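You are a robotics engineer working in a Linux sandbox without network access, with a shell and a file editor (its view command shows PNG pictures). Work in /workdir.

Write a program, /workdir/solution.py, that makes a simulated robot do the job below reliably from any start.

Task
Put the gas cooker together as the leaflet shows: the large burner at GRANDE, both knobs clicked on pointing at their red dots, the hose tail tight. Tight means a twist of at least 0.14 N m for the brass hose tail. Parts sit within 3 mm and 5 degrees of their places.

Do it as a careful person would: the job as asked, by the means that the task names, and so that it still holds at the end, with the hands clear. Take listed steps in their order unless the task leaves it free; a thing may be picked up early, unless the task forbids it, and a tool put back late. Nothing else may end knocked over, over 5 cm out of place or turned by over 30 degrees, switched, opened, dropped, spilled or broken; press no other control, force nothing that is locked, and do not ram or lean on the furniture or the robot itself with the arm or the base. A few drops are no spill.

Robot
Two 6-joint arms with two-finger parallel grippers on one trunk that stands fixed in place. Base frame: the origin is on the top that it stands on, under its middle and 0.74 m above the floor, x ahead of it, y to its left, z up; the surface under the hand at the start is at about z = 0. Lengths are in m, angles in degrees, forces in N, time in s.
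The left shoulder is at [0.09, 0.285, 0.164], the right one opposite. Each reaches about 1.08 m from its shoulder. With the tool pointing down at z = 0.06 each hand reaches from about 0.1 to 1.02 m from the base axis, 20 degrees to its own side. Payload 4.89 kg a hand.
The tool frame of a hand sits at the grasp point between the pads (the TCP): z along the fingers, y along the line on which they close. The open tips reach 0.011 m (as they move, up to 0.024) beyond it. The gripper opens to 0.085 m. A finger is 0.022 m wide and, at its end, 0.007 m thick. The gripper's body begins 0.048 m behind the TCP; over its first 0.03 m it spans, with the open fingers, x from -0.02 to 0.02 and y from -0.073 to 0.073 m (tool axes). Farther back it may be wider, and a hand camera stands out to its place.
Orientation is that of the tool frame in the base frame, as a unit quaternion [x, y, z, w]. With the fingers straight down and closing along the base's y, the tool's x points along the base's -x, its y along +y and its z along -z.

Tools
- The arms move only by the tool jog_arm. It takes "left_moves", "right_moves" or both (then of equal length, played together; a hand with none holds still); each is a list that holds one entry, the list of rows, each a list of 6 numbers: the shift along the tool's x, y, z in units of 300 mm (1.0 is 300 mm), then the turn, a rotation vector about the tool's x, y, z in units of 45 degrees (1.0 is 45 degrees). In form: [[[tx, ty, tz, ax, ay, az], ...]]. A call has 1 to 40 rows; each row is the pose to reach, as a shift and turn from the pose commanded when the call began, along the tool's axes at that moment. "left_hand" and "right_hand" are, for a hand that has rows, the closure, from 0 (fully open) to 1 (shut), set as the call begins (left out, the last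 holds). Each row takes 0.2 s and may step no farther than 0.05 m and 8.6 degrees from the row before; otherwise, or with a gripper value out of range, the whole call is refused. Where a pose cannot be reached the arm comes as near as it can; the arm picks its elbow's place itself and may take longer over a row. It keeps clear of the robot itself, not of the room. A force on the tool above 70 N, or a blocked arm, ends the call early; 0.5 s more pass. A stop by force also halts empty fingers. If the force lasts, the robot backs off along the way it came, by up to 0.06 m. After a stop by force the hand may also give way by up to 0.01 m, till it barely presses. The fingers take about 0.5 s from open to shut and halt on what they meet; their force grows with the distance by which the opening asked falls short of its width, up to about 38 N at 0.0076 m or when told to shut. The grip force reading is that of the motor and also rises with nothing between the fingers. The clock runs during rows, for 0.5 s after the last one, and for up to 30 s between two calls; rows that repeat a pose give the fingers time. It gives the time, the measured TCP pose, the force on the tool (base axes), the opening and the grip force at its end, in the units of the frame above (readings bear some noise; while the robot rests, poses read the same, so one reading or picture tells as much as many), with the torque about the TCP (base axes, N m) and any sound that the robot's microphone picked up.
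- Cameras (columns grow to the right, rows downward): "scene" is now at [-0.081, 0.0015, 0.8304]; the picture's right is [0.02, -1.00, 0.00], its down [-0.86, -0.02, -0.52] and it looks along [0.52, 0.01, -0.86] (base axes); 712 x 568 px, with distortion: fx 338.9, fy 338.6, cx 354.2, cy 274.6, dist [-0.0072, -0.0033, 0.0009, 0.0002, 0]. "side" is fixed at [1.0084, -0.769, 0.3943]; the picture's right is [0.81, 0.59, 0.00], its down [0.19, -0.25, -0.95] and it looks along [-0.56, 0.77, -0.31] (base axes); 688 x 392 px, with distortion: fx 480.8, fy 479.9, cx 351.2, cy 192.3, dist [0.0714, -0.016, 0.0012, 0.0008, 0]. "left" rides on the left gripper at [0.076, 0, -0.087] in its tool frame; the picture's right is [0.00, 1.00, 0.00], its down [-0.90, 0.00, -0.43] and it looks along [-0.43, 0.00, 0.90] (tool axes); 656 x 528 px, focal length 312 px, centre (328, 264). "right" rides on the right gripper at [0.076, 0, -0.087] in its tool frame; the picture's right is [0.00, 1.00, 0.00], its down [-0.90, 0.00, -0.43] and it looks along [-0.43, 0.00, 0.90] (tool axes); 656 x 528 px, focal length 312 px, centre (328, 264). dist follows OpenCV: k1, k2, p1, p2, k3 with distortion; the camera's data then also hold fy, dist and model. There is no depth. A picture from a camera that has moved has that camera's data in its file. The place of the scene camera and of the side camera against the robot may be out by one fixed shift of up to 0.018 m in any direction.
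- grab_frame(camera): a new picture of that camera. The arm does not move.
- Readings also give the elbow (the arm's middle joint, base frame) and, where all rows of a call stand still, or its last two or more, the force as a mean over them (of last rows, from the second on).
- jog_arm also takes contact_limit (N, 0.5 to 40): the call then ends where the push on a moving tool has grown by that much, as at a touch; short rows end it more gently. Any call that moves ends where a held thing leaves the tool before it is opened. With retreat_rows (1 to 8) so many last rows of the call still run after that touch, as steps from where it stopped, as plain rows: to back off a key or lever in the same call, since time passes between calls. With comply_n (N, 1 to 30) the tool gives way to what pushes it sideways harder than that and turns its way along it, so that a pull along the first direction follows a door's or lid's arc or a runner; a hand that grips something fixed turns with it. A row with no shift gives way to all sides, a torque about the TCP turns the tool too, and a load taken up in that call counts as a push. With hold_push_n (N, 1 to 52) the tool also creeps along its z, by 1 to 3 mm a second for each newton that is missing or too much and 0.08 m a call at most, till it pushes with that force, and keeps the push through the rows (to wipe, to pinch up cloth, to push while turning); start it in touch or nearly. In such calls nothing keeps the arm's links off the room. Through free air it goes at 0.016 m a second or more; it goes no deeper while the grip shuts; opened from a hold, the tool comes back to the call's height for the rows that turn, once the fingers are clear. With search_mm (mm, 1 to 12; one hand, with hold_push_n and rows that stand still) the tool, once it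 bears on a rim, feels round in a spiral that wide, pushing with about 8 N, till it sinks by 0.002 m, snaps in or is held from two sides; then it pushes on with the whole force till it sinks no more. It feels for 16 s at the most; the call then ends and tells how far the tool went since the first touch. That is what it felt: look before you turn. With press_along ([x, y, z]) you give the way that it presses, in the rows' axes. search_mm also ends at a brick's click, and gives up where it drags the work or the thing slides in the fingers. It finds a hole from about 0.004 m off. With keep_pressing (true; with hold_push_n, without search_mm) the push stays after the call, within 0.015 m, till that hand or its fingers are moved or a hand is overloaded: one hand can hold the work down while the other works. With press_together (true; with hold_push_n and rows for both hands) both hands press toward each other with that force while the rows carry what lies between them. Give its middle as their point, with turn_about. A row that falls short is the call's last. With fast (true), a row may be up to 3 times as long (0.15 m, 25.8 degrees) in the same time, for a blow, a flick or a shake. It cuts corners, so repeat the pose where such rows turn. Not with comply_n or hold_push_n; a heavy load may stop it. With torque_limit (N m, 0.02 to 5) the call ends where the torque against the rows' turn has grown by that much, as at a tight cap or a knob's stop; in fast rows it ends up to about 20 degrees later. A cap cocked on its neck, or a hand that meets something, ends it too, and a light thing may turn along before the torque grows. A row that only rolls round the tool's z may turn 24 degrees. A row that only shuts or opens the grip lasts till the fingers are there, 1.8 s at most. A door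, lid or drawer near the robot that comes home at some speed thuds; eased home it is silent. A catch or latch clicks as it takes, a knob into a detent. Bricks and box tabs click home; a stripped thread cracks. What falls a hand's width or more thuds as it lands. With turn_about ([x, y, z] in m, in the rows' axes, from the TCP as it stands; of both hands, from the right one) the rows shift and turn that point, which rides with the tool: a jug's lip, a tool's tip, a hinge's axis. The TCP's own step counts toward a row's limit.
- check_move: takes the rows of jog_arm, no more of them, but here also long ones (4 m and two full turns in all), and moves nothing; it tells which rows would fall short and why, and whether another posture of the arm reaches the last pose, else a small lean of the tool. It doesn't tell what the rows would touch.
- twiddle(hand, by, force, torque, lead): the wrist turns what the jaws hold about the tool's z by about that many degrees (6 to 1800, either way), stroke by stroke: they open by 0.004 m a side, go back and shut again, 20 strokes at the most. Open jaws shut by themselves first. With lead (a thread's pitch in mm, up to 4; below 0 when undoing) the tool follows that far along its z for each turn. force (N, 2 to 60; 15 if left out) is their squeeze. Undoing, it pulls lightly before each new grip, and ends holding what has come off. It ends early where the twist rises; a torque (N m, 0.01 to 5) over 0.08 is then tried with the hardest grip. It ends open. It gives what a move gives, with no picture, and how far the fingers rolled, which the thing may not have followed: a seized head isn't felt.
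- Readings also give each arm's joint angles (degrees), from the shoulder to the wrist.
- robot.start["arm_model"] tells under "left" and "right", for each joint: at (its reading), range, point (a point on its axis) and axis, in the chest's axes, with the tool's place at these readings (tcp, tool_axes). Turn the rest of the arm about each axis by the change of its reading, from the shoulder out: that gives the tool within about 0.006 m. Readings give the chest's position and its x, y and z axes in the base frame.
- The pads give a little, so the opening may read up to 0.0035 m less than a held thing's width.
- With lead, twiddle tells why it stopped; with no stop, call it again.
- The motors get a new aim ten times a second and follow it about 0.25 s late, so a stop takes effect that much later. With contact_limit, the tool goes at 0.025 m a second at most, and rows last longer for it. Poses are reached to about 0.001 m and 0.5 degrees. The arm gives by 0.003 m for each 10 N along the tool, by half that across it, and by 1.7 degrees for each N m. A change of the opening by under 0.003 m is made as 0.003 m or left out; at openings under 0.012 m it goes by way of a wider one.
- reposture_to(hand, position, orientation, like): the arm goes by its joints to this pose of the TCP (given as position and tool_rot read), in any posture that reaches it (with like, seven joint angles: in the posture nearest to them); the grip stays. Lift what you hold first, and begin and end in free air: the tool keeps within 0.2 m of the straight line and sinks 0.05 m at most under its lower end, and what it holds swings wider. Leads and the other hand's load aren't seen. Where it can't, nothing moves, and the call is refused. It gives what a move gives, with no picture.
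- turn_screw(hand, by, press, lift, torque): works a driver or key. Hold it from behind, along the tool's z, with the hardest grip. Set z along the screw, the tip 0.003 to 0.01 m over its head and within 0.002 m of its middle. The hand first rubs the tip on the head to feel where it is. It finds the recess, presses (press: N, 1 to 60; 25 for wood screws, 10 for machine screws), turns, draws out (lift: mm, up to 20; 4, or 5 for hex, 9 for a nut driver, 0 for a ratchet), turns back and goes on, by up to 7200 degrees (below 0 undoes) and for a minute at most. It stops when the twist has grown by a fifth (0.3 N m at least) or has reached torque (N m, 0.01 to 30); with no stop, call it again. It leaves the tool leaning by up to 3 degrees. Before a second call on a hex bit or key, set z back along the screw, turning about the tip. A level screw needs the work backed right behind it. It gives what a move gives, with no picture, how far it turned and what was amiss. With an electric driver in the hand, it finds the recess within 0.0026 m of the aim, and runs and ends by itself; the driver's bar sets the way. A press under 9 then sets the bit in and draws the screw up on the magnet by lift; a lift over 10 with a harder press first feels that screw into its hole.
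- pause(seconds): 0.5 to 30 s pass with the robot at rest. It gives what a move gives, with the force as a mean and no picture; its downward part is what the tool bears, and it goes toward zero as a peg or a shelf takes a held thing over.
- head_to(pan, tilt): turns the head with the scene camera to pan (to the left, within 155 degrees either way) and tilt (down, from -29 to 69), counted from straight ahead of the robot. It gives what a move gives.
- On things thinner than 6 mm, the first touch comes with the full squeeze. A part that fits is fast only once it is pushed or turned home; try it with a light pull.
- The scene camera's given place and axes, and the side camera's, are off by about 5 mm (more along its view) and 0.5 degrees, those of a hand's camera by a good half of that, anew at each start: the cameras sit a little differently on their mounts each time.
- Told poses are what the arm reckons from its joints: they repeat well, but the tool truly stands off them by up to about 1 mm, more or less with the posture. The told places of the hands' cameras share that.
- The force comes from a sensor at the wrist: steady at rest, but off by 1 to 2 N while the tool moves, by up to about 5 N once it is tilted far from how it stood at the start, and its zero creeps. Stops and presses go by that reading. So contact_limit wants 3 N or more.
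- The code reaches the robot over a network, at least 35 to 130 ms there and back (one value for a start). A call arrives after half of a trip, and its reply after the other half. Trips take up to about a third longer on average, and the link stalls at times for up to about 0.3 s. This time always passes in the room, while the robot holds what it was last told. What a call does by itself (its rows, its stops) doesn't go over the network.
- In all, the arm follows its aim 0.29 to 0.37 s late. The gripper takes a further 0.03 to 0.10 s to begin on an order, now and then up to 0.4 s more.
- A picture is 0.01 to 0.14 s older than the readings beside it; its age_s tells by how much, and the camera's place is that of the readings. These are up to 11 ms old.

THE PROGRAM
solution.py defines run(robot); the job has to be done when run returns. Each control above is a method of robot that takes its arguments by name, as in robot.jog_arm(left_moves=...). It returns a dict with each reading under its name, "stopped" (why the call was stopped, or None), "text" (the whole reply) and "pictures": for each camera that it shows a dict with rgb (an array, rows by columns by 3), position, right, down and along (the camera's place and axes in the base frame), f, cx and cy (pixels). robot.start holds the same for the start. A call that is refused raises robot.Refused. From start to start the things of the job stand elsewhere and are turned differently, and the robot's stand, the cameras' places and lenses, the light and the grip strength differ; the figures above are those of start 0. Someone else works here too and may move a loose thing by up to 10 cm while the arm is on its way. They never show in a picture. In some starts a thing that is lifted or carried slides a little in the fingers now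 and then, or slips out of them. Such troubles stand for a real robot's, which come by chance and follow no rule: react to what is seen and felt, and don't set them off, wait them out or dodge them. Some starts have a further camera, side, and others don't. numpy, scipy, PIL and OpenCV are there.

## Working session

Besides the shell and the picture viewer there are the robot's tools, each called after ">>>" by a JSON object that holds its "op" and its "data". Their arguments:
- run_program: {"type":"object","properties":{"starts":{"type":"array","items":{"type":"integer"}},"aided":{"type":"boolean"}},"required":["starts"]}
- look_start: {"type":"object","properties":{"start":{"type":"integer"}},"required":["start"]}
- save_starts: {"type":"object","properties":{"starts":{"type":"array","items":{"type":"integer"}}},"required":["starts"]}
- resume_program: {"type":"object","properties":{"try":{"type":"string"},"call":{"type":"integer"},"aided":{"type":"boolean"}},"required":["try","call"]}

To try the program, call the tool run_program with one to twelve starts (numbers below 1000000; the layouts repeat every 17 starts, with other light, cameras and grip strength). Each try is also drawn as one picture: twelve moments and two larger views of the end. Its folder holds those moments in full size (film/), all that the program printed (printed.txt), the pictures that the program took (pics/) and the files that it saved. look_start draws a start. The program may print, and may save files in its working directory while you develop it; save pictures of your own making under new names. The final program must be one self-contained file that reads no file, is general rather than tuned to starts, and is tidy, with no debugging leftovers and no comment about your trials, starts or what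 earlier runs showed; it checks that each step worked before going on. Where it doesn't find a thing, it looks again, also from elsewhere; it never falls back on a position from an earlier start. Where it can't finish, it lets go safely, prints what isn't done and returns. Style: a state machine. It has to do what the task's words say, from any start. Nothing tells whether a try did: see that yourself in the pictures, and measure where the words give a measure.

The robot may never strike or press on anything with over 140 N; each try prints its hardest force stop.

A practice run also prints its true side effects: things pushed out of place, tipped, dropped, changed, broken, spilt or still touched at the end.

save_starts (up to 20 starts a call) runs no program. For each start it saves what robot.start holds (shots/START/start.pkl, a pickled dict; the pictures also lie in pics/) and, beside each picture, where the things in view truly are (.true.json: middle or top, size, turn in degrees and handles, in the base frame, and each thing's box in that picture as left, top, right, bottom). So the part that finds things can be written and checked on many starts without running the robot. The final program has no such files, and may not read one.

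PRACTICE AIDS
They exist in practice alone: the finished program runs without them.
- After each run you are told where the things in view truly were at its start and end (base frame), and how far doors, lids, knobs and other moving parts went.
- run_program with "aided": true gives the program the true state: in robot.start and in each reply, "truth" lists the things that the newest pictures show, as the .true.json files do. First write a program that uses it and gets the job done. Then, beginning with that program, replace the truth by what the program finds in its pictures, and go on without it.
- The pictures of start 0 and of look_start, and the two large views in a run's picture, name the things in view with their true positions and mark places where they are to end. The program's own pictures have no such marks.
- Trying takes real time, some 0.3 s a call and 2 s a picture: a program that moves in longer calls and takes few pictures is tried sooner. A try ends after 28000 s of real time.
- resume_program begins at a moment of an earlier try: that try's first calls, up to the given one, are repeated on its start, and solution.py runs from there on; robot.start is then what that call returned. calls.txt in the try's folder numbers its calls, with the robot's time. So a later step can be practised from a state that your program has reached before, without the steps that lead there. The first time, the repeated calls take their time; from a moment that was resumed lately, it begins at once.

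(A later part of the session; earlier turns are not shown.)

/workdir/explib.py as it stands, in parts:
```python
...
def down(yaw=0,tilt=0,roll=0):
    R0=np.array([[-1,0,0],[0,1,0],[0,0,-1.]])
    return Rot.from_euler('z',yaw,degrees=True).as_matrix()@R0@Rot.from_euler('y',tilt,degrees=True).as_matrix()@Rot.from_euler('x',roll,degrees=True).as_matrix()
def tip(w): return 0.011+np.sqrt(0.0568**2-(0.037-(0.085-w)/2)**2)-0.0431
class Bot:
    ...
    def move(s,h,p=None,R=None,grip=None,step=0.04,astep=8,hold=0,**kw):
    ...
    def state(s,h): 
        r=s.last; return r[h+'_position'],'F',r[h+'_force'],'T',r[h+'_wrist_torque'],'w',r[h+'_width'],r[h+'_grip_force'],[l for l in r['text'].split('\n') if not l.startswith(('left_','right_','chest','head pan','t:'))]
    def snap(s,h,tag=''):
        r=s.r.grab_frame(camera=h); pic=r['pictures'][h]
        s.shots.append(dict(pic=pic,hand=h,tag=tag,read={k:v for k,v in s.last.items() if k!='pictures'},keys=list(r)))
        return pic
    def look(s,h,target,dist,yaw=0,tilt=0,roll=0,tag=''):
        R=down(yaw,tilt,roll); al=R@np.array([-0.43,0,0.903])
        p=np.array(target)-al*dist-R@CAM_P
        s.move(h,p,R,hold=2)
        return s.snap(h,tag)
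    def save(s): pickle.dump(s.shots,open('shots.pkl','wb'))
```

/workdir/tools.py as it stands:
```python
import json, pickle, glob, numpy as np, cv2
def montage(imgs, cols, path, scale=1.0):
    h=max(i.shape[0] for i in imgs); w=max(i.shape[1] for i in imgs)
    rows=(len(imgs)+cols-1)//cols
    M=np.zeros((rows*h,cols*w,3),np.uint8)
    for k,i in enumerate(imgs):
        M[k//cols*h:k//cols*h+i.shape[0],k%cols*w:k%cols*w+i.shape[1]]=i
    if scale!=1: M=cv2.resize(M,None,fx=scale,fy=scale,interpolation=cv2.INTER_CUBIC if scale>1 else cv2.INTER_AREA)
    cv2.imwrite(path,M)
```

```bash
cd /workdir; ls runs/005_start0; grep -v '^STOP' runs/005_start0/printed.txt | cut -c1-130 | sed 's/array//g' | head -52; grep -E '^0\.0' runs/005_start0/printed.txt | sed -E 's/\[\"right.*\]\)//'
```

```text
calls.txt
film
film.png
pics
printed.txt
shots.pkl
solution.py
('err', ([ 0.6,  0.1, -0.4]), ([0.11, 0.23, 0.  ]))
   ('err', ([ 0.6,  0.2, -0.2]), ([0.  , 0.11, 0.  ]))
   ('err', ([ 0.6,  0.2, -0.3]), ([0.  , 0.11, 0.  ]))
('err', ([0.4, 0.3, 0.1]), ([0.  , 0.11, 0.  ]))
   ('err', ([ 0.3,  0.2, -0.1]), ([0.  , 0.11, 0.  ]))
   ('err', ([ 0.3,  0.2, -0.1]), ([0.  , 0.11, 0.  ]))
('err', ([ 0.1,  0.1, -0.2]), ([0.  , 0.11, 0.  ]))
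   ('err', ([ 0.1,  0.2, -0.1]), ([0.  , 0.11, 0.  ]))
   ('err', ([ 0.1,  0.2, -0.1]), ([0.  , 0.11, 0.  ]))
('err', ([-0.4,  0.2, -0.1]), ([0.  , 0.11, 0.  ]))
   ('err', ([-0.4,  0.2, -0.1]), ([0.  , 0.11, 0.  ]))
   ('err', ([-0.4,  0.2, -0.1]), ([0.  , 0.11, 0.  ]))
('err', ([ 0. ,  0.5, -0.2]), ([-0.21,  0.14, -0.16]))
   ('err', ([ 0.1,  0.4, -0.1]), ([-0.16,  0.04, -0.16]))
   ('err', ([ 0.1,  0.3, -0.2]), ([-0.16,  0.04, -0.16]))
('err', ([ 0.6,  0. , -0.4]), ([-0.11, -0.11,  0.11]))
('err', ([ 0. ,  0.6, -0.1]), ([ 0.04, -0.19,  0.23]))
('err', ([-0.4,  0.1,  0.6]), ([ 0.  , -0.23, -0.11]))
('err', ([-0.2,  0.5, -0. ]), ([ 0.  , -0.11, -0.11]))
('err', ([-0.2, -0.5, -0. ]), ([ 0.  , -0.11, -0.11]))
('err', ([0. , 0.1, 0.2]), ([-0.16, -0.01,  0.3 ]))
('err', ([ 0.5,  0.1, -0. ]), ([ 0.05, -0.33, -0.18]))
('err', ([-0.1,  0. ,  0.3]), ([ 0.01, -0.16, -0.18]))
('err', ([-0.2,  0.4, -0.2]), ([ 0.01, -0.16, -0.18]))
('err', ([ 0.5, -0.2, -0.2]), ([ 0.01, -0.16, -0.18]))
('err', ([ 0.3,  0.6, -0.4]), ([ 0.11, -0.11, -0.23]))
('err', ([ 0.5, -0.1,  0.1]), ([ 0.21, -0.19, -0.15]))
('err', ([ 0. , -0.2, -0.2]), ([-0.11, -0.11,  0.  ]))
('err', ([-0.1,  0.3, -0.3]), ([-0.23, -0.11,  0.  ]))
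('err', ([ 0. , -0.5,  0.4]), ([-0.11, -0.11,  0.  ]))
('err', ([0. , 0.5, 0.2]), ([ 0.08, -0.08, -0.16]))
('err', ([ 0. ,  0.3, -0. ]), ([ 0.05, -0.28, -0.2 ]))
('err', ([0.5, 0.4, 0.4]), ([-0.  , -0.16,  0.16]))
('err', ([ 0.3,  0.5, -0.3]), ([-0.08, -0.08,  0.16]))
('err', ([ 0.5,  0.2, -0.5]), ([-0.  , -0.16,  0.16]))
('err', ([-0. ,  0.2,  0.2]), ([ 0.22, -0.13, -0.1 ]))
('err', ([-0.3,  0.5,  0.2]), ([ 0.01, -0.12, -0.02]))
('err', ([0.2, 0.1, 0.3]), ([0.24, 0.09, 0.13]))
('err', ([0. , 0.4, 0.1]), ([ 0.11, -0.01,  0.13]))
('err', ([ 0.5,  0. , -0.4]), ([0.12, 0.1 , 0.13]))
([0.52, -0.0296, 0.0952], 'F', [0.4, 0.0, 0.5], 'T', [0.01, 0.05, 0.0], 'w', 0.0853, 0.1, ["right joints allow a turn about the to
0.085 ([0.5202, -0.0292, 0.0764], 'F', [0.3, 0.3, 0.6], 'T', [-0.06, 0.03, -0.02], 'w', 0.0853, 0.0, ["right joints allow a turn a
([0.5202, -0.0293, 0.0765], 'F', [0.2, 0.6, 0.2], 'T', [-0.1, 0.02, -0.01], 'w', 0.0853, 0.0, [])
('err', ([ 0.1, -0.4, -0.2]), ([ 0.11, -0.11, -0.11]))
([0.5201, -0.0304, 0.0948], 'F', [-0.1, 0.8, -0.6], 'T', [-0.09, -0.03, -0.04], 'w', 0.0601, 0.0, ["right joints allow a turn abou
0.06 ([0.5201, -0.0303, 0.0845], 'F', [0.1, 0.6, 1.3], 'T', [-0.13, -0.03, -0.01], 'w', 0.0605, 0.4, ["right joints allow a turn a
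([0.5201, -0.0303, 0.0845], 'F', [-0.3, 0.5, 0.8], 'T', [-0.1, -0.07, -0.01], 'w', 0.0605, 0.1, [])
('err', ([-0.1, -0.4, -0.3]), ([0.11, 0.46, 0.46]))
([0.5199, -0.0304, 0.0946], 'F', [0.2, 0.1, -0.8], 'T', [-0.04, 0.01, -0.07], 'w', 0.0399, 0.0, ["right joints allow a turn about 
0.04 ([0.5199, -0.0304, 0.088], 'F', [1.0, 0.0, 1.0], 'T', [-0.08, 0.1, 0.0], 'w', 0.0403, 0.5, ["right joints allow a turn about 
([0.5198, -0.0303, 0.088], 'F', [1.0, -0.1, 0.5], 'T', [-0.02, 0.13, 0.0], 'w', 0.0403, 0.6, [])
('err', ([-0.4, -0.3, -0.3]), ([ 0.11, -0.11, -0.11]))
0.085 ([0.5202, -0.0292, 0.0764], 'F', [0.3, 0.3, 0.6], 'T', [-0.06, 0.03, -0.02], 'w', 0.0853, 0.0,  0.0654042925571467
0.06 ([0.5201, -0.0303, 0.0845], 'F', [0.1, 0.6, 1.3], 'T', [-0.13, -0.03, -0.01], 'w', 0.0605, 0.4,  0.06535558567024109
0.04 ([0.5199, -0.0304, 0.088], 'F', [1.0, 0.0, 1.0], 'T', [-0.08, 0.1, 0.0], 'w', 0.0403, 0.5,  0.06518197017372163
0.02 ([0.5197, -0.0303, 0.0897], 'F', [-0.2, 0.3, 0.8], 'T', [-0.06, 0.0, -0.03], 'w', 0.0204, 0.1,  0.06517853763810051
0.0 ([0.5201, -0.0294, 0.0896], 'F', [0.4, 0.0, 0.8], 'T', [0.0, 0.03, 0.0], 'w', 0.0, 28.8,  0.0651669123433011
```

```bash
cd /workdir; cat > vis0.py <<'E'
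import numpy as np, cv2, pickle, json
from scipy.spatial.transform import Rotation as Rot
from scipy.ndimage import map_coordinates
from scipy.optimize import least_squares
np.set_printoptions(precision=4,suppress=True,linewidth=200)
from tools import montage
class V:
    def __init__(s,pic,corr=np.zeros(6)):
        s.pic=pic; s.rgb=pic['rgb']; s.f=pic['f']; s.c=np.array([pic['cx'],pic['cy']])
        R=np.array([pic['right'],pic['down'],pic['along']],float).T
        u,_,vt=np.linalg.svd(R); s.R0=u@vt; s.p0=np.array(pic['position'],float); s.set(corr)
        s.img=s.rgb.astype(np.float32)
    def set(s,c):
        s.R=s.R0@Rot.from_rotvec(c[3:]).as_matrix(); s.p=s.p0+s.R0@c[:3]
    def proj(s,P):
        q=(np.asarray(P)-s.p)@s.R; return q[...,:2]/q[...,2:]*s.f+s.c
    def back(s,uv,z):
        d=s.R@np.r_[(np.array(uv)-s.c)/s.f,1]; return s.p+d*(z-s.p[2])/d[2]
    def ortho(s,c,yaw,half,res,z):
        a=np.arange(-half[0],half[0],res); b=np.arange(half[1],-half[1],-res)
        A,B=np.meshgrid(a,b); cs,sn=np.cos(np.radians(yaw)),np.sin(np.radians(yaw))
        P=np.stack([c[0]+A*cs-B*sn,c[1]+A*sn+B*cs,A*0+z],-1); uv=s.proj(P).astype(np.float32)
        return cv2.remap(s.rgb,uv[...,0],uv[...,1],cv2.INTER_CUBIC)
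def loadpic(f):
    d=json.load(open(f[:-4]+'.json')); d['rgb']=cv2.imread(f)[:,:,::-1].copy(); return d
def circ(r,z,c=(0,0),n=60,a0=0,a1=360):
    t=np.radians(np.linspace(a0,a1,n,endpoint=False)); return np.stack([c[0]+r*np.cos(t),c[1]+r*np.sin(t),z+0*t],1),np.stack([-np.sin(t),np.cos(t),0*t],1)
def line(a,b,n=30):
    a=np.array(a,float);b=np.array(b,float); t=np.linspace(0,1,n)[:,None]; return a+(b-a)*t,np.tile((b-a)/np.linalg.norm(b-a),(n,1))
def measure(v,P,T,L,pol=0):
    u=v.proj(P); t=v.proj(P+1e-4*T)-u; t/=np.linalg.norm(t,axis=1,keepdims=True); n=np.stack([-t[:,1],t[:,0]],1)
    s=np.arange(-L-1,L+1.01,0.5); q=(u[:,None]+n[:,None]*s[None,:,None]).astype(np.float32)
    pr=sum(cv2.remap(v.img,(q[...,0]+k*t[:,None,0]).astype(np.float32),(q[...,1]+k*t[:,None,1]).astype(np.float32),cv2.INTER_CUBIC,borderMode=cv2.BORDER_REPLICATE) for k in(-1,0,1))/3
    d=pr[:,2:]-pr[:,:-2]; g=np.linalg.norm(d,axis=2); s=s[1:-1]
    if pol: g=g*(np.sign(d.sum(2))==pol)
    pk=(g[:,1:-1]>=g[:,2:])&(g[:,1:-1]>g[:,:-2])
    k=np.argmax(pk*np.sqrt(g[:,1:-1])*np.exp(-0.5*(s[1:-1]/L)**2*2),1)+1; i=np.arange(len(k))
    a,b,c=g[i,k-1],g[i,k],g[i,k+1]; off=s[k]+0.25*(a-c)/np.minimum(a-2*b+c,-1e-3)
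    ok=pk[i,k-1]&(b>8)&(u[:,0]>5)&(u[:,0]<650)&(u[:,1]>5)&(u[:,1]<522)&~((u[:,1]>305)&((u[:,0]<232)|(u[:,0]>428)))&(u[:,1]<460)
    return u+n*off[:,None],n,ok
def crop(v,P,half,sc,curves=(),col=(0,255,0)):
    u=v.proj(P); M=np.array([[sc,0,(half-u[0])*sc],[0,sc,(half-u[1])*sc]])
    im=cv2.warpAffine(v.rgb[:,:,::-1],M,(int(2*half*sc),)*2,flags=cv2.INTER_CUBIC)
    for C in curves:
        for q in v.proj(C): cv2.circle(im,tuple(np.round((M@np.r_[q,1])*16).astype(int)),12,col,-1,cv2.LINE_AA,4)
    return im
E
python3 -c "
from vis0 import *
S=pickle.load(open('runs/005_start0/shots.pkl','rb'))
print(S[0]['pic']['position'],S[0]['pic']['right'],S[0]['read']['right_position'],S[0]['read']['right_tool_rot'])
for s in S[:6]:
    R=Rot.from_quat(s['read']['right_tool_rot']).as_matrix(); v=V(s['pic']); print(R.T@(v.p-s['read']['right_position']),(R.T@v.R).T.ravel())
v=V(S[1]['pic']); o=v.ortho((0.502,-0.023),93,(0.2,0.15),0.0003,0.065)[:,:,::-1].copy()
for x in range(-20,21,2): cv2.line(o,(int((0.2+x/100)/0.0003),0),(int((0.2+x/100)/0.0003),1000),(255,0,0) if x==0 else (255,180,180),1)
for y in range(-14,15,2): cv2.line(o,(0,int((0.15+y/100)/0.0003)),(1400,int((0.15+y/100)/0.0003)),(255,0,0) if y==0 else (255,180,180),1)
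cv2.imwrite('view/a.png',o)
"
```

```text
[ 0.4343 -0.0299  0.2576] [-0.0004  1.     -0.0003] [0.512, -0.03, 0.1713] [-0.001, 1.0, -0.001, 0.001]
[ 0.0775  0.0001 -0.0865] [-0.0016  1.     -0.0017 -0.9025 -0.0022 -0.4307 -0.4307  0.0008  0.9025]
[ 0.0777 -0.0001 -0.0868] [-0.0013  1.     -0.0011 -0.9027 -0.0016 -0.4302 -0.4302  0.0005  0.9027]
[ 0.0778  0.     -0.0868] [-0.0014  1.     -0.0015 -0.9029 -0.0019 -0.4298 -0.4298  0.0008  0.9029]
[ 0.078   0.     -0.0866] [-0.001   1.     -0.0015 -0.9022 -0.0015 -0.4313 -0.4313  0.001   0.9022]
[ 0.0779  0.0003 -0.0868] [-0.0011  1.     -0.0016 -0.9022 -0.0017 -0.4313 -0.4313  0.001   0.9022]
[ 0.0777 -0.0001 -0.0866] [-0.0016  1.     -0.0016 -0.9031 -0.0021 -0.4295 -0.4295  0.0008  0.9031]
```

View /workdir/view/a.png

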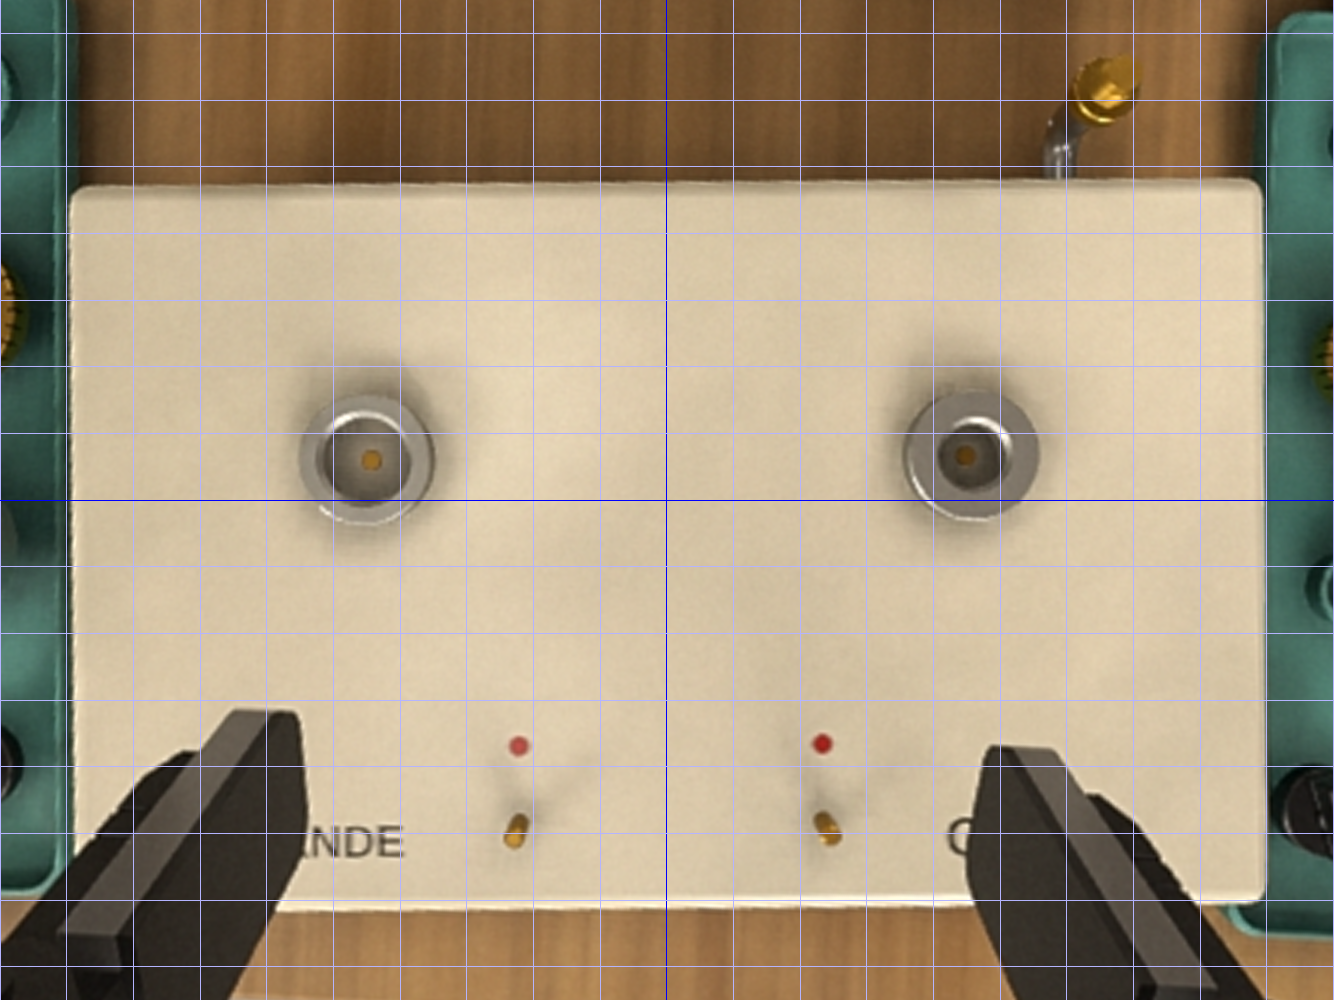

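```bash
cd /workdir; cat > ba0.py <<'E'
from vis0 import *
S=pickle.load(open('runs/005_start0/shots.pkl','rb'))
S=[s for s in S if s['tag']!='fing']
Vs=[V(s['pic']) for s in S]
def red(v):
    f=v.img; r=f[...,0]-np.maximum(f[...,1],f[...,2]); m=((r>60)&(f[...,1]<0.62*f[...,0])&(abs(f[...,1]-f[...,2])<25)).astype(np.uint8)
    n,l,st,c=cv2.connectedComponentsWithStats(m); return [c[i] for i in range(1,n) if 10<st[i,4]<400]
g=dict(x=0.5155,y=-0.0223,yaw=93.3,sx=0.09,sy=0.025,sz=0.073,so=0.0195,siL=0.013,siS=0.010,dx=0.045,dy=-0.06,dr=0.003,dz=0.0652)
keys=list(g)
def curves(g):
    C=[]
    for sg,ri in((-1,g['siL']),(1,g['siS'])):
        C.append(('so',circ(g['so'],g['sz'],(sg*g['sx'],g['sy']))))
        C.append(('si',circ(ri,g['sz'],(sg*g['sx'],g['sy']))))
        C.append(('dot',circ(g['dr'],g['dz'],(sg*g['dx'],g['dy']),24)))
    R=Rot.from_euler('z',g['yaw'],degrees=True).as_matrix()
    return [(n,P@R.T+[g['x'],g['y'],0],T@R.T) for n,(P,T) in C]
x=np.r_[np.zeros(6),[g[k] for k in keys]]
def unpack(x): return dict(zip(keys,x[6:]))
# coarse from red dots
obs=[]
for v in Vs:
    for c in red(v):
        for k,(n,P,T) in enumerate(curves(g)):
            if n=='dot' and np.linalg.norm(v.proj(P.mean(0))-c)<15: obs.append((v,k,c))
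def r0(x):
    C=curves(unpack(x)); o=[]
    for v,k,c in obs: v.set(x[:6]); o+=list(v.proj(C[k][1].mean(0))-c)
    return np.r_[o,(x-x0)*np.r_[[100]*3,[50]*3,1,1,0.01,[1e4]*6,100,1e4,1e4,100]]
x0=x.copy(); r=least_squares(r0,x,loss='soft_l1',x_scale='jac'); x=r.x; print(len(obs),x[:6],unpack(x),np.std(r.fun[:2*len(obs)]))
for L in (3,2,1.5):
    C=curves(unpack(x)); obs=[]
    for v in Vs:
        v.set(x[:6])
        for k,(n,P,T) in enumerate(C):
            q,nn,ok=measure(v,P,T,L)
            if n=='so':
                c=P.mean(0); ok&=((P-c)@(v.p-c)<0)
            if n=='si':
                c=P.mean(0); ok&=((P-c)@(v.p-c)>0)
            if ok.sum()>5: obs.append((v,k,q[ok],nn[ok],ok))
    def res(x):
        C=curves(unpack(x)); o=[]
        for v in Vs: v.set(x[:6])
        for v,k,q,nn,ok in obs: o.append(((v.proj(C[k][1][ok])-q)*nn).sum(1))
        return np.concatenate(o)
    r=least_squares(res,x,loss='soft_l1',f_scale=0.5,x_scale='jac'); x=r.x
    print(L,x[:3]*1000,np.degrees(x[3:6]),{k:round(float(a)*(1000 if k!='yaw' else 1),2) for k,a in unpack(x).items()},np.std(r.fun))
np.save('cal0R.npy',x)
C=curves(unpack(x))
for v,s in zip(Vs,S):
    v.set(x[:6]); A=[];b=[]
    for vv,k,q,nn,ok in obs:
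        if vv is v:
            P=C[k][1][ok]; u=v.proj(P); A.append(np.stack([((v.proj(P+e)-u)*nn).sum(1) for e in np.eye(3)[:2]*1e-3],1)); b.append(((q-u)*nn).sum(1))
    if A: print(s['tag'],np.linalg.lstsq(np.vstack(A),np.concatenate(b))[0].round(2),end='; ')
R=Rot.from_quat(S[0]['read']['right_tool_rot']).as_matrix(); v=Vs[0]; print('\ntrue in tool',R.T@(v.p-S[0]['read']['right_position']),(R.T@v.R).T.ravel())
G=unpack(x); Rk=Rot.from_euler('z',G['yaw'],degrees=True).as_matrix(); W=lambda P:np.array(P)@Rk.T+[G['x'],G['y'],0]
ims=[]
for i in (2,13,17,23): 
    sg=-1 if S[i]['tag']=='sockL' else 1
    ims.append(crop(Vs[i],W([sg*.09,.025,.07]),55,4,[c[1][::2] for c in C]))
for i in (4,14,19,24): ims.append(crop(Vs[i],W([.045,-.08,.07]),27.5,8,[W(circ(0.003,z,(.045,-.085),12)[0]) for z in(0.065,0.079)]))
for i in (25,26,27): ims.append(crop(Vs[i],W([.125,.135,.07]),44,5,[W(circ(r,z,(.125,.135),24)[0]) for r,z in((0.01,0.065),(0.0065,0.075))]))
montage(ims,4,'view/a.png')
E
python3 ba0.py; python3 -c "
from vis0 import *
for s in range(0,8):
    d=pickle.load(open(f'shots/{s}/start.pkl','rb'))
    for h in('left','right'):
        R=Rot.from_quat(d[h+'_tool_rot']).as_matrix(); v=V(d['pictures'][h]); print(s,h,R.T@(v.p-d[h+'_position']),(R.T@v.R).T.ravel())
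"
```

```text
39 [-0.0014  0.0025  0.0027 -0.0033  0.0038 -0.0007] {'x': np.float64(0.5181469955095601), 'y': np.float64(-0.022204786853368776), 'yaw': np.float64(93.51512291075859), 'sx': np.float64(0.09), 'sy': np.float64(0.025), 'sz': np.float64(0.073), 'so': np.float64(0.0195), 'siL': np.float64(0.013), 'siS': np.float64(0.01), 'dx': np.float64(0.04504358255842024), 'dy': np.float64(-0.06000000002645347), 'dr': np.float64(0.0029999999999658555), 'dz': np.float64(0.06601764512336206)} 0.345916704764167
3 [-1.5692  1.8571  3.2057] [-0.3202  0.2564  0.0049] {'x': 523.44, 'y': -21.88, 'yaw': 93.48, 'sx': 88.83, 'sy': 30.3, 'sz': 72.16, 'so': 19.06, 'siL': 13.07, 'siS': 10.02, 'dx': 45.02, 'dy': -54.7, 'dr': 2.84, 'dz': 65.42} 0.9526118714158982
2 [-1.5544  2.3037  2.8063] [-0.2322  0.2544 -0.0256] {'x': -127.35, 'y': -61.58, 'yaw': 93.49, 'sx': 88.44, 'sy': -621.75, 'sz': 72.55, 'so': 18.88, 'siL': 13.01, 'siS': 10.01, 'dx': 45.02, 'dy': -706.7, 'dr': 2.84, 'dz': 65.82} 0.650174399466193
1.5 [-1.5399  2.4566  2.6405] [-0.2047  0.2489 -0.0359] {'x': 26.87, 'y': -52.21, 'yaw': 93.5, 'sx': 88.29, 'sy': -467.26, 'sz': 72.65, 'so': 18.93, 'siL': 12.85, 'siS': 9.83, 'dx': 45.02, 'dy': -552.19, 'dr': 2.84, 'dz': 65.99} 0.6043712734604589
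cal [-0.07  0.04]; cal [0.2  0.11]; sockL [ 0.12 -0.18]; sockS [0.01 0.15]; spin [-0.12  0.15]; cal [-0.05  0.21]; cal [0.11 0.21]; sockL [-0.1   0.09]; sockS [0.26 0.08]; spin [ 0.03 -0.21]; cal [-0.03  0.  ]; cal [0.2  0.18]; sockL [ 0.17 -0.23]; sockS [-0.08  0.16]; spin [ 0.06 -0.16]; cal [-0.06 -0.15]; cal [0.04 0.16]; sockL [0.17 0.  ]; sockS [-0.03 -0.13]; spin [ 0.04 -0.13]; cal [-0.01  0.36]; cal [0.23 0.18]; sockL [-0.06 -0.18]; sockS [-0.08  0.06]; spin [-0.26 -0.04]; inlet [-0.2  -0.11]; inlet [0.19 0.16]; 
true in tool [ 0.0742 -0.0015 -0.0851] [ 0.0008  1.     -0.0053 -0.9009 -0.0016 -0.4339 -0.4339  0.0052  0.9009]
0 left [ 0.0763 -0.0002 -0.0857] [-0.0001  1.     -0.0013 -0.9026 -0.0006 -0.4305 -0.4305  0.0011  0.9026]
0 right [ 0.0776  0.0001 -0.0864] [-0.0018  1.     -0.0015 -0.9023 -0.0023 -0.431  -0.431   0.0006  0.9023]
1 left [ 0.0762 -0.0007 -0.0858] [-0.0001  1.      0.0012 -0.9028  0.0005 -0.4301 -0.4301 -0.0011  0.9028]
1 right [ 0.0774 -0.0002 -0.0866] [ 0.      1.      0.0012 -0.9029  0.0005 -0.4298 -0.4298 -0.001   0.9029]
2 left [ 0.076   0.     -0.0857] [ 0.0004  1.      0.0018 -0.9031  0.0011 -0.4295 -0.4295 -0.0014  0.9031]
2 right [ 0.0777  0.     -0.0869] [ 0.0008  1.      0.0008 -0.9026  0.001  -0.4304 -0.4304 -0.0004  0.9026]
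3 left [ 0.0761 -0.0002 -0.0853] [ 0.0005  1.      0.001  -0.9023  0.0009 -0.4311 -0.4311 -0.0007  0.9023]
3 right [ 0.078  -0.0001 -0.0865] [ 0.0008  1.      0.0006 -0.9023  0.001  -0.4311 -0.4311 -0.0002  0.9023]
4 left [ 0.0761 -0.0006 -0.0855] [ 0.002   1.      0.0007 -0.9032  0.0021 -0.4292 -0.4292  0.0002  0.9032]
4 right [ 0.078   0.0001 -0.0868] [ 0.0022  1.     -0.0004 -0.9033  0.0018 -0.4289 -0.4289  0.0013  0.9034]
5 left [ 0.0763 -0.0003 -0.0855] [-0.      1.     -0.0004 -0.9027 -0.0002 -0.4302 -0.4302  0.0004  0.9027]
5 right [ 0.0777 -0.0001 -0.0864] [ 0.0004  1.     -0.0009 -0.9023 -0.     -0.431  -0.431   0.001   0.9023]
6 left [ 0.0765 -0.0005 -0.0857] [ 0.0011  1.     -0.0003 -0.9024  0.0009 -0.4309 -0.4309  0.0007  0.9024]
6 right [ 0.0777  0.0001 -0.0862] [-0.0007  1.     -0.0006 -0.9026 -0.0009 -0.4306 -0.4306  0.0002  0.9026]
7 left [ 0.0764 -0.0002 -0.0854] [-0.0009  1.     -0.0001 -0.9022 -0.0009 -0.4312 -0.4312 -0.0003  0.9022]
7 right [ 0.0777  0.0001 -0.0867] [ 0.0005  1.      0.0003 -0.9026  0.0006 -0.4304 -0.4304 -0.      0.9026]
```

View /workdir/view/a.png

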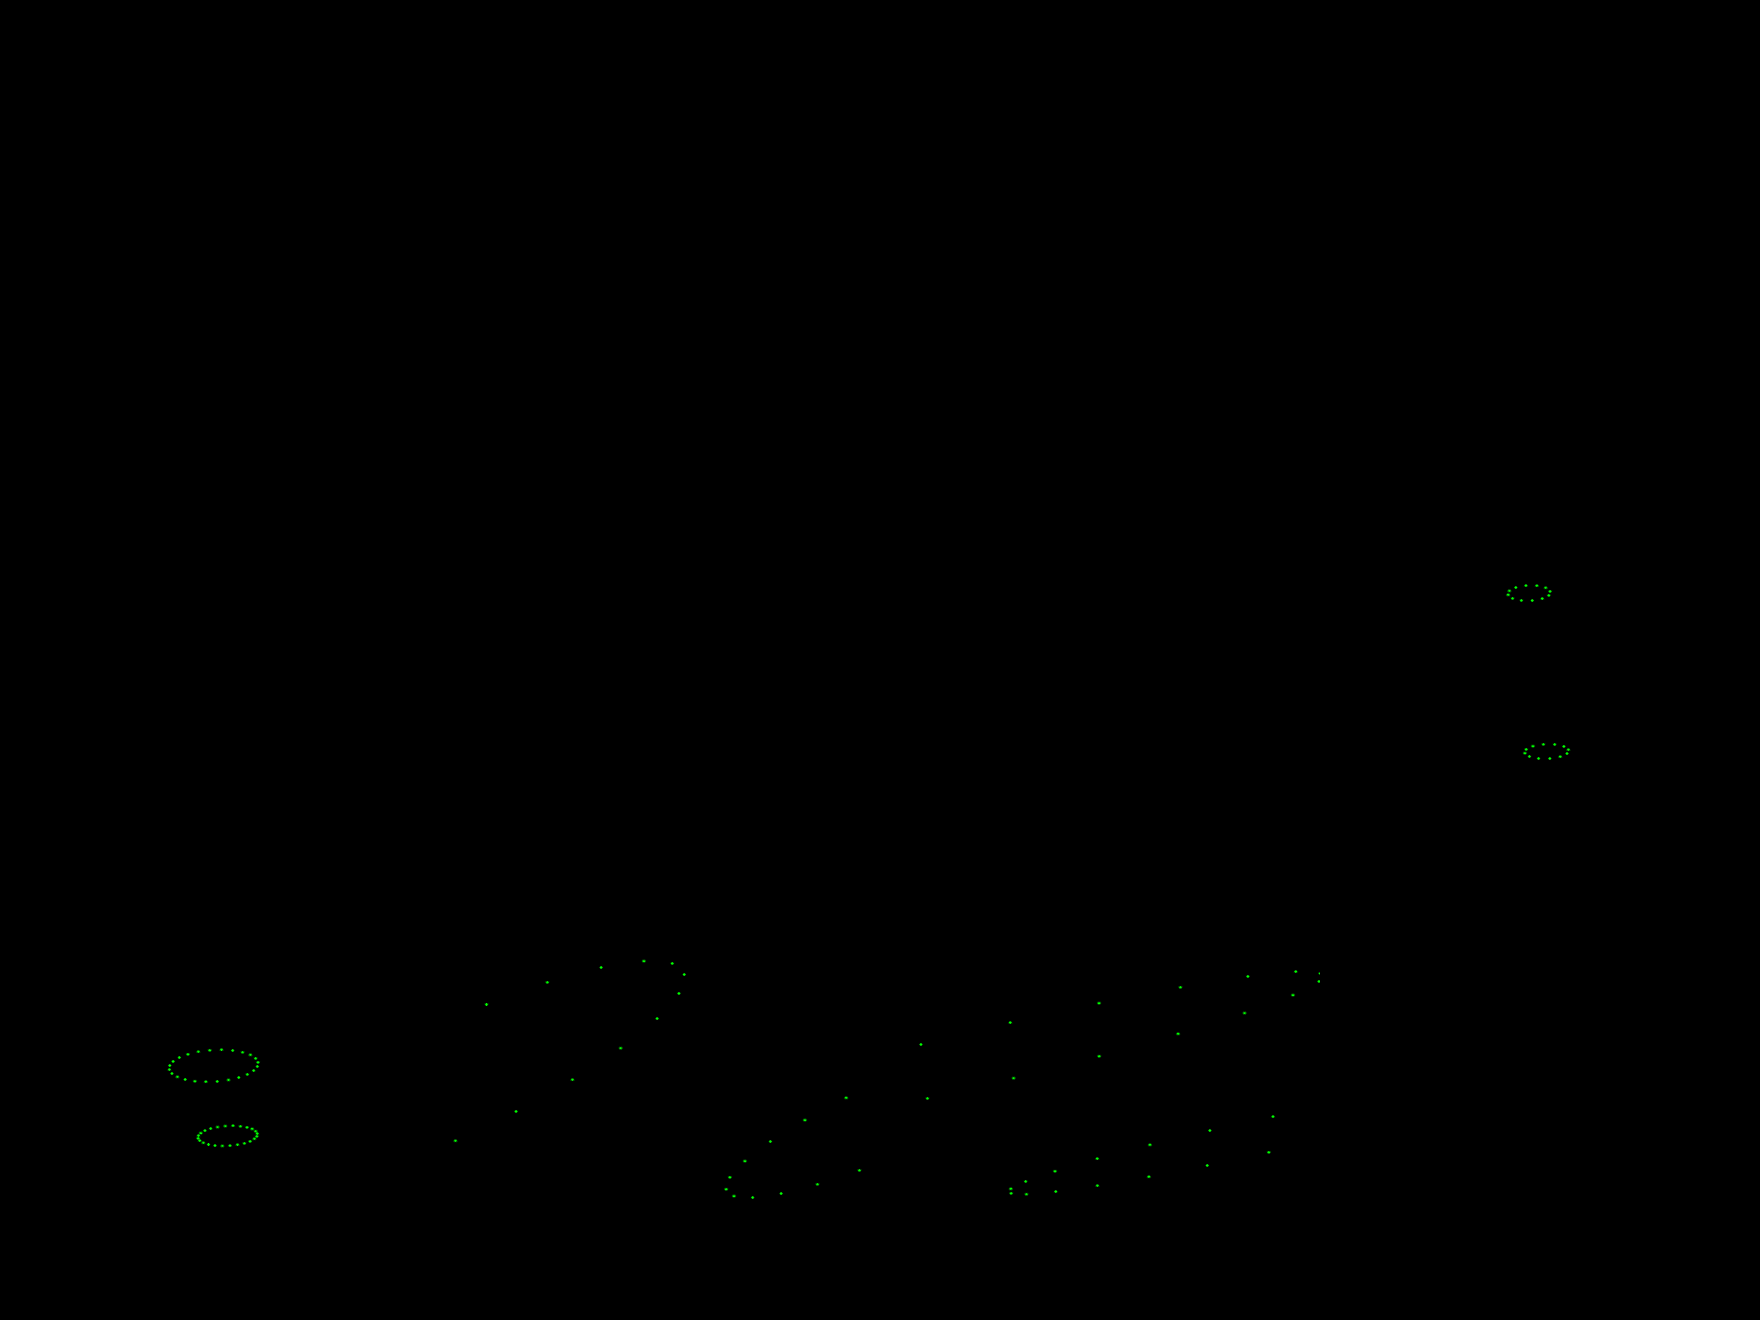

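```bash
cd /workdir; sed -i 's/sx=0.09,sy=0.025,sz=0.073,so=0.0195/sx=0.088,sy=0.025,sz=0.073,so=0.019/; s/return np.concatenate(o)/return np.r_[np.concatenate(o),(unpack(x)["dy"]+0.06)*1e5]/; s/sg\*.09,/sg*.088,/' ba0.py; python3 ba0.py | tail -4
```

```text
2 [-1.4613  2.8925  2.1497] [-0.1244  0.2305 -0.0411] {'x': 518.16, 'y': -22.16, 'yaw': 93.49, 'sx': 87.96, 'sy': 24.97, 'sz': 72.88, 'so': 19.16, 'siL': 12.56, 'siS': 9.58, 'dx': 45.03, 'dy': -60.0, 'dr': 2.84, 'dz': 66.44} 0.5836269121029747
1.5 [-1.463   2.8757  2.1658] [-0.127   0.2283 -0.0265] {'x': 518.16, 'y': -22.15, 'yaw': 93.47, 'sx': 87.98, 'sy': 24.98, 'sz': 72.74, 'so': 19.24, 'siL': 12.48, 'siS': 9.52, 'dx': 45.03, 'dy': -60.0, 'dr': 2.84, 'dz': 66.43} 0.5070204468901154
cal [0.03 0.07]; cal [0.18 0.06]; sockL [ 0.07 -0.18]; sockS [-0.02  0.03]; spin [-0.13  0.16]; cal [-0.12  0.04]; cal [0.12 0.21]; sockL [-0.06 -0.03]; sockS [0.02 0.02]; spin [ 0.03 -0.24]; cal [-0.07  0.08]; cal [0.23 0.2 ]; sockL [ 0.14 -0.1 ]; sockS [-0.1   0.01]; spin [ 0.12 -0.14]; cal [-0.05 -0.02]; cal [0.13 0.15]; sockL [-0.08  0.12]; sockS [-0.03 -0.13]; spin [-0.02 -0.1 ]; cal [0.09 0.27]; cal [0.22 0.2 ]; sockL [ 0.08 -0.17]; sockS [0.03 0.08]; spin [-0.32 -0.02]; inlet [-0.21 -0.07]; inlet [0.45 0.17]; 
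true in tool [ 0.074  -0.0014 -0.0857] [ 0.0005  1.     -0.0051 -0.9015 -0.0017 -0.4327 -0.4327  0.0048  0.9015]
```

View /workdir/view/a.png

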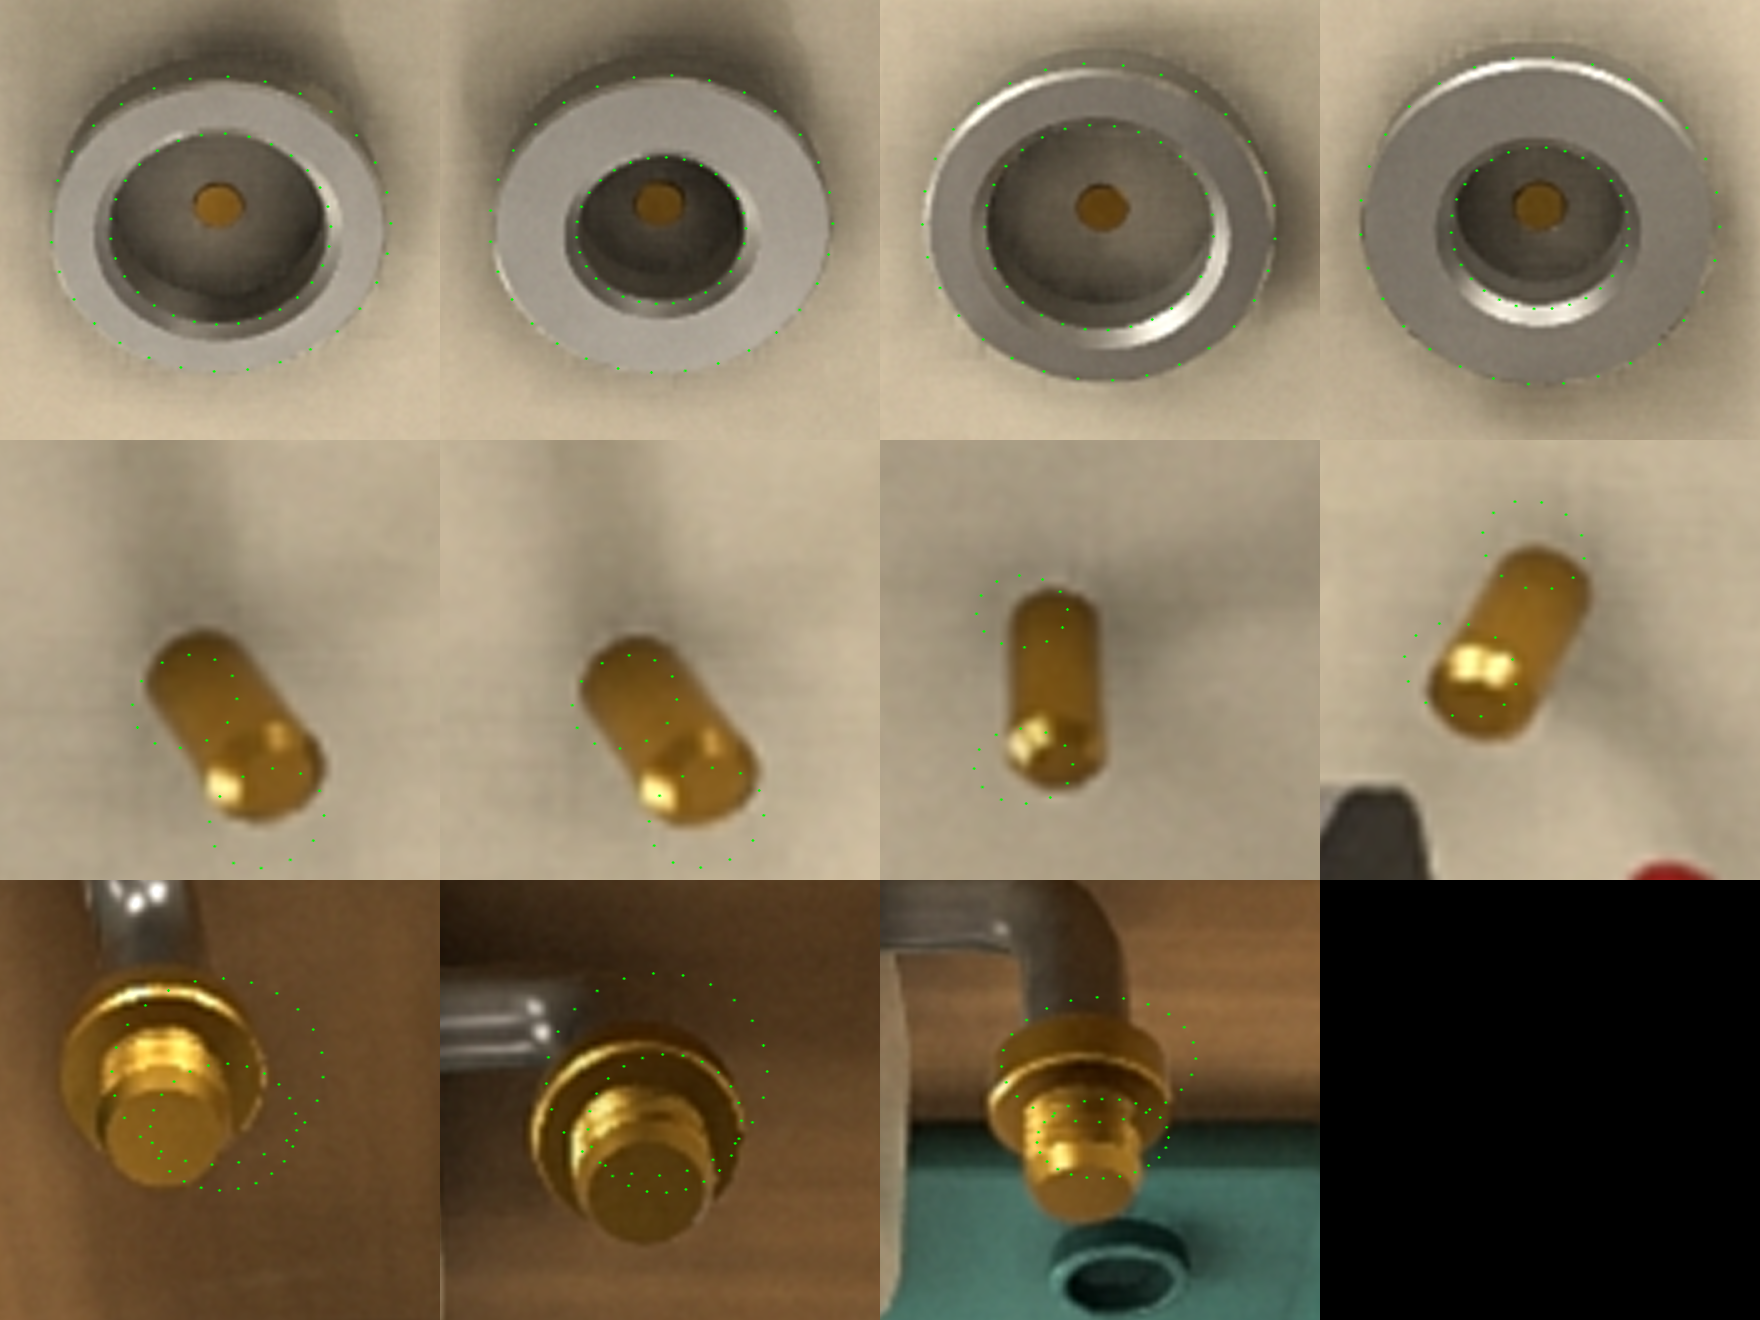

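```bash
cd /workdir; cat explib.py > solution.py; cat >> solution.py <<'E'
def run(robot):
    b=Bot(robot)
    def show(h,name,xy,ztip,w,wopen,yaw,off=(0,0,0.02),dist=0.15):
        o='left' if h=='right' else 'right'; sg=1 if h=='right' else -1
        z=ztip+tip(w)
        b.move(h,[*xy,0.15],down(yaw),grip=wopen,hold=1)
        b.move(h,[*xy,z+0.03]); b.move(h,[*xy,z],contact_limit=5,hold=1); b.snap(h,name+' pre')
        b.move(h,grip=0,hold=4); print(name,b.state(h)[:7]); b.snap(h,name+' gripped')
        b.move(h,[*xy,z+0.02],step=0.01); b.move(h,[*xy,0.15],hold=2); print('  ',b.state(h)[:7]); b.snap(h,name+' held')
        c=np.array([0.55,sg*0.0,0.27])
        for a in (25,55):
            R=Rot.from_euler('x',sg*a,degrees=True).as_matrix()@down(yaw)
            b.move(h,c-R@np.array(off),R,hold=1)
            b.look(o,c,dist,-90*sg,-40,tag=name+' side%d'%a)
        b.look(o,c,0.27,-90*sg,-40); b.shots.pop()
        b.move(h,[*xy,0.15],down(yaw)); b.move(h,[*xy,z+0.02]); b.move(h,[*xy,z-0.003],contact_limit=5); print('  ',b.state(h)[:7])
        b.move(h,grip=wopen,hold=3); b.move(h,[*xy,0.15])
    b.look('left',[0.55,0,0.27],0.27,-90,-40); b.shots.pop()
    show('right','headL',(0.535,-0.276),0.016,0.054,0.07,0)
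    show('right','ringL',(0.453,-0.28),0.009,0.054,0.07,0)
    show('right','capL',(0.258,-0.308),0.002,0.056,0.07,90)
    show('right','knob',(0.615,-0.266),0.014,0.01,0.03,-17)
    show('right','dish',(0.573,-0.389-0.05),0.008,0.004,0.02,0,(0,0.05,0.02),0.17)
    show('right','support',(0.422+0.038*np.cos(np.radians(48)),-0.401+0.038*np.sin(np.radians(48))),0.043,0.004,0.025,48,(0.038,0,0.035),0.19)
    b.move('right',[0.5,-0.35,0.3],down(0)); b.move('left',[0.5,0.35,0.3],down(0))
    b.look('right',[0.55,0,0.27],0.27,90,-40); b.shots.pop()
    show('left','tail',(0.627,0.278),0.008,0.023,0.04,0,(0,0,0.01))
    show('left','headS',(0.504,0.243),0.016,0.04,0.056,0)
    show('left','ringS',(0.443,0.225),0.009,0.04,0.056,0)
    b.move('right',[0.5,-0.35,0.3],down(0))
    for y in (0,-80,90):
        b.look('left',[0.53,-0.03,0.06],0.22,y,0,tag='cal')
        b.look('left',[0.53,-0.03,0.06],0.28,y,20,tag='cal')
        b.look('left',[0.60,-0.02,0.06],0.15,y,0,tag='spin')
    b.save()
E
```

```text
(no output)
```

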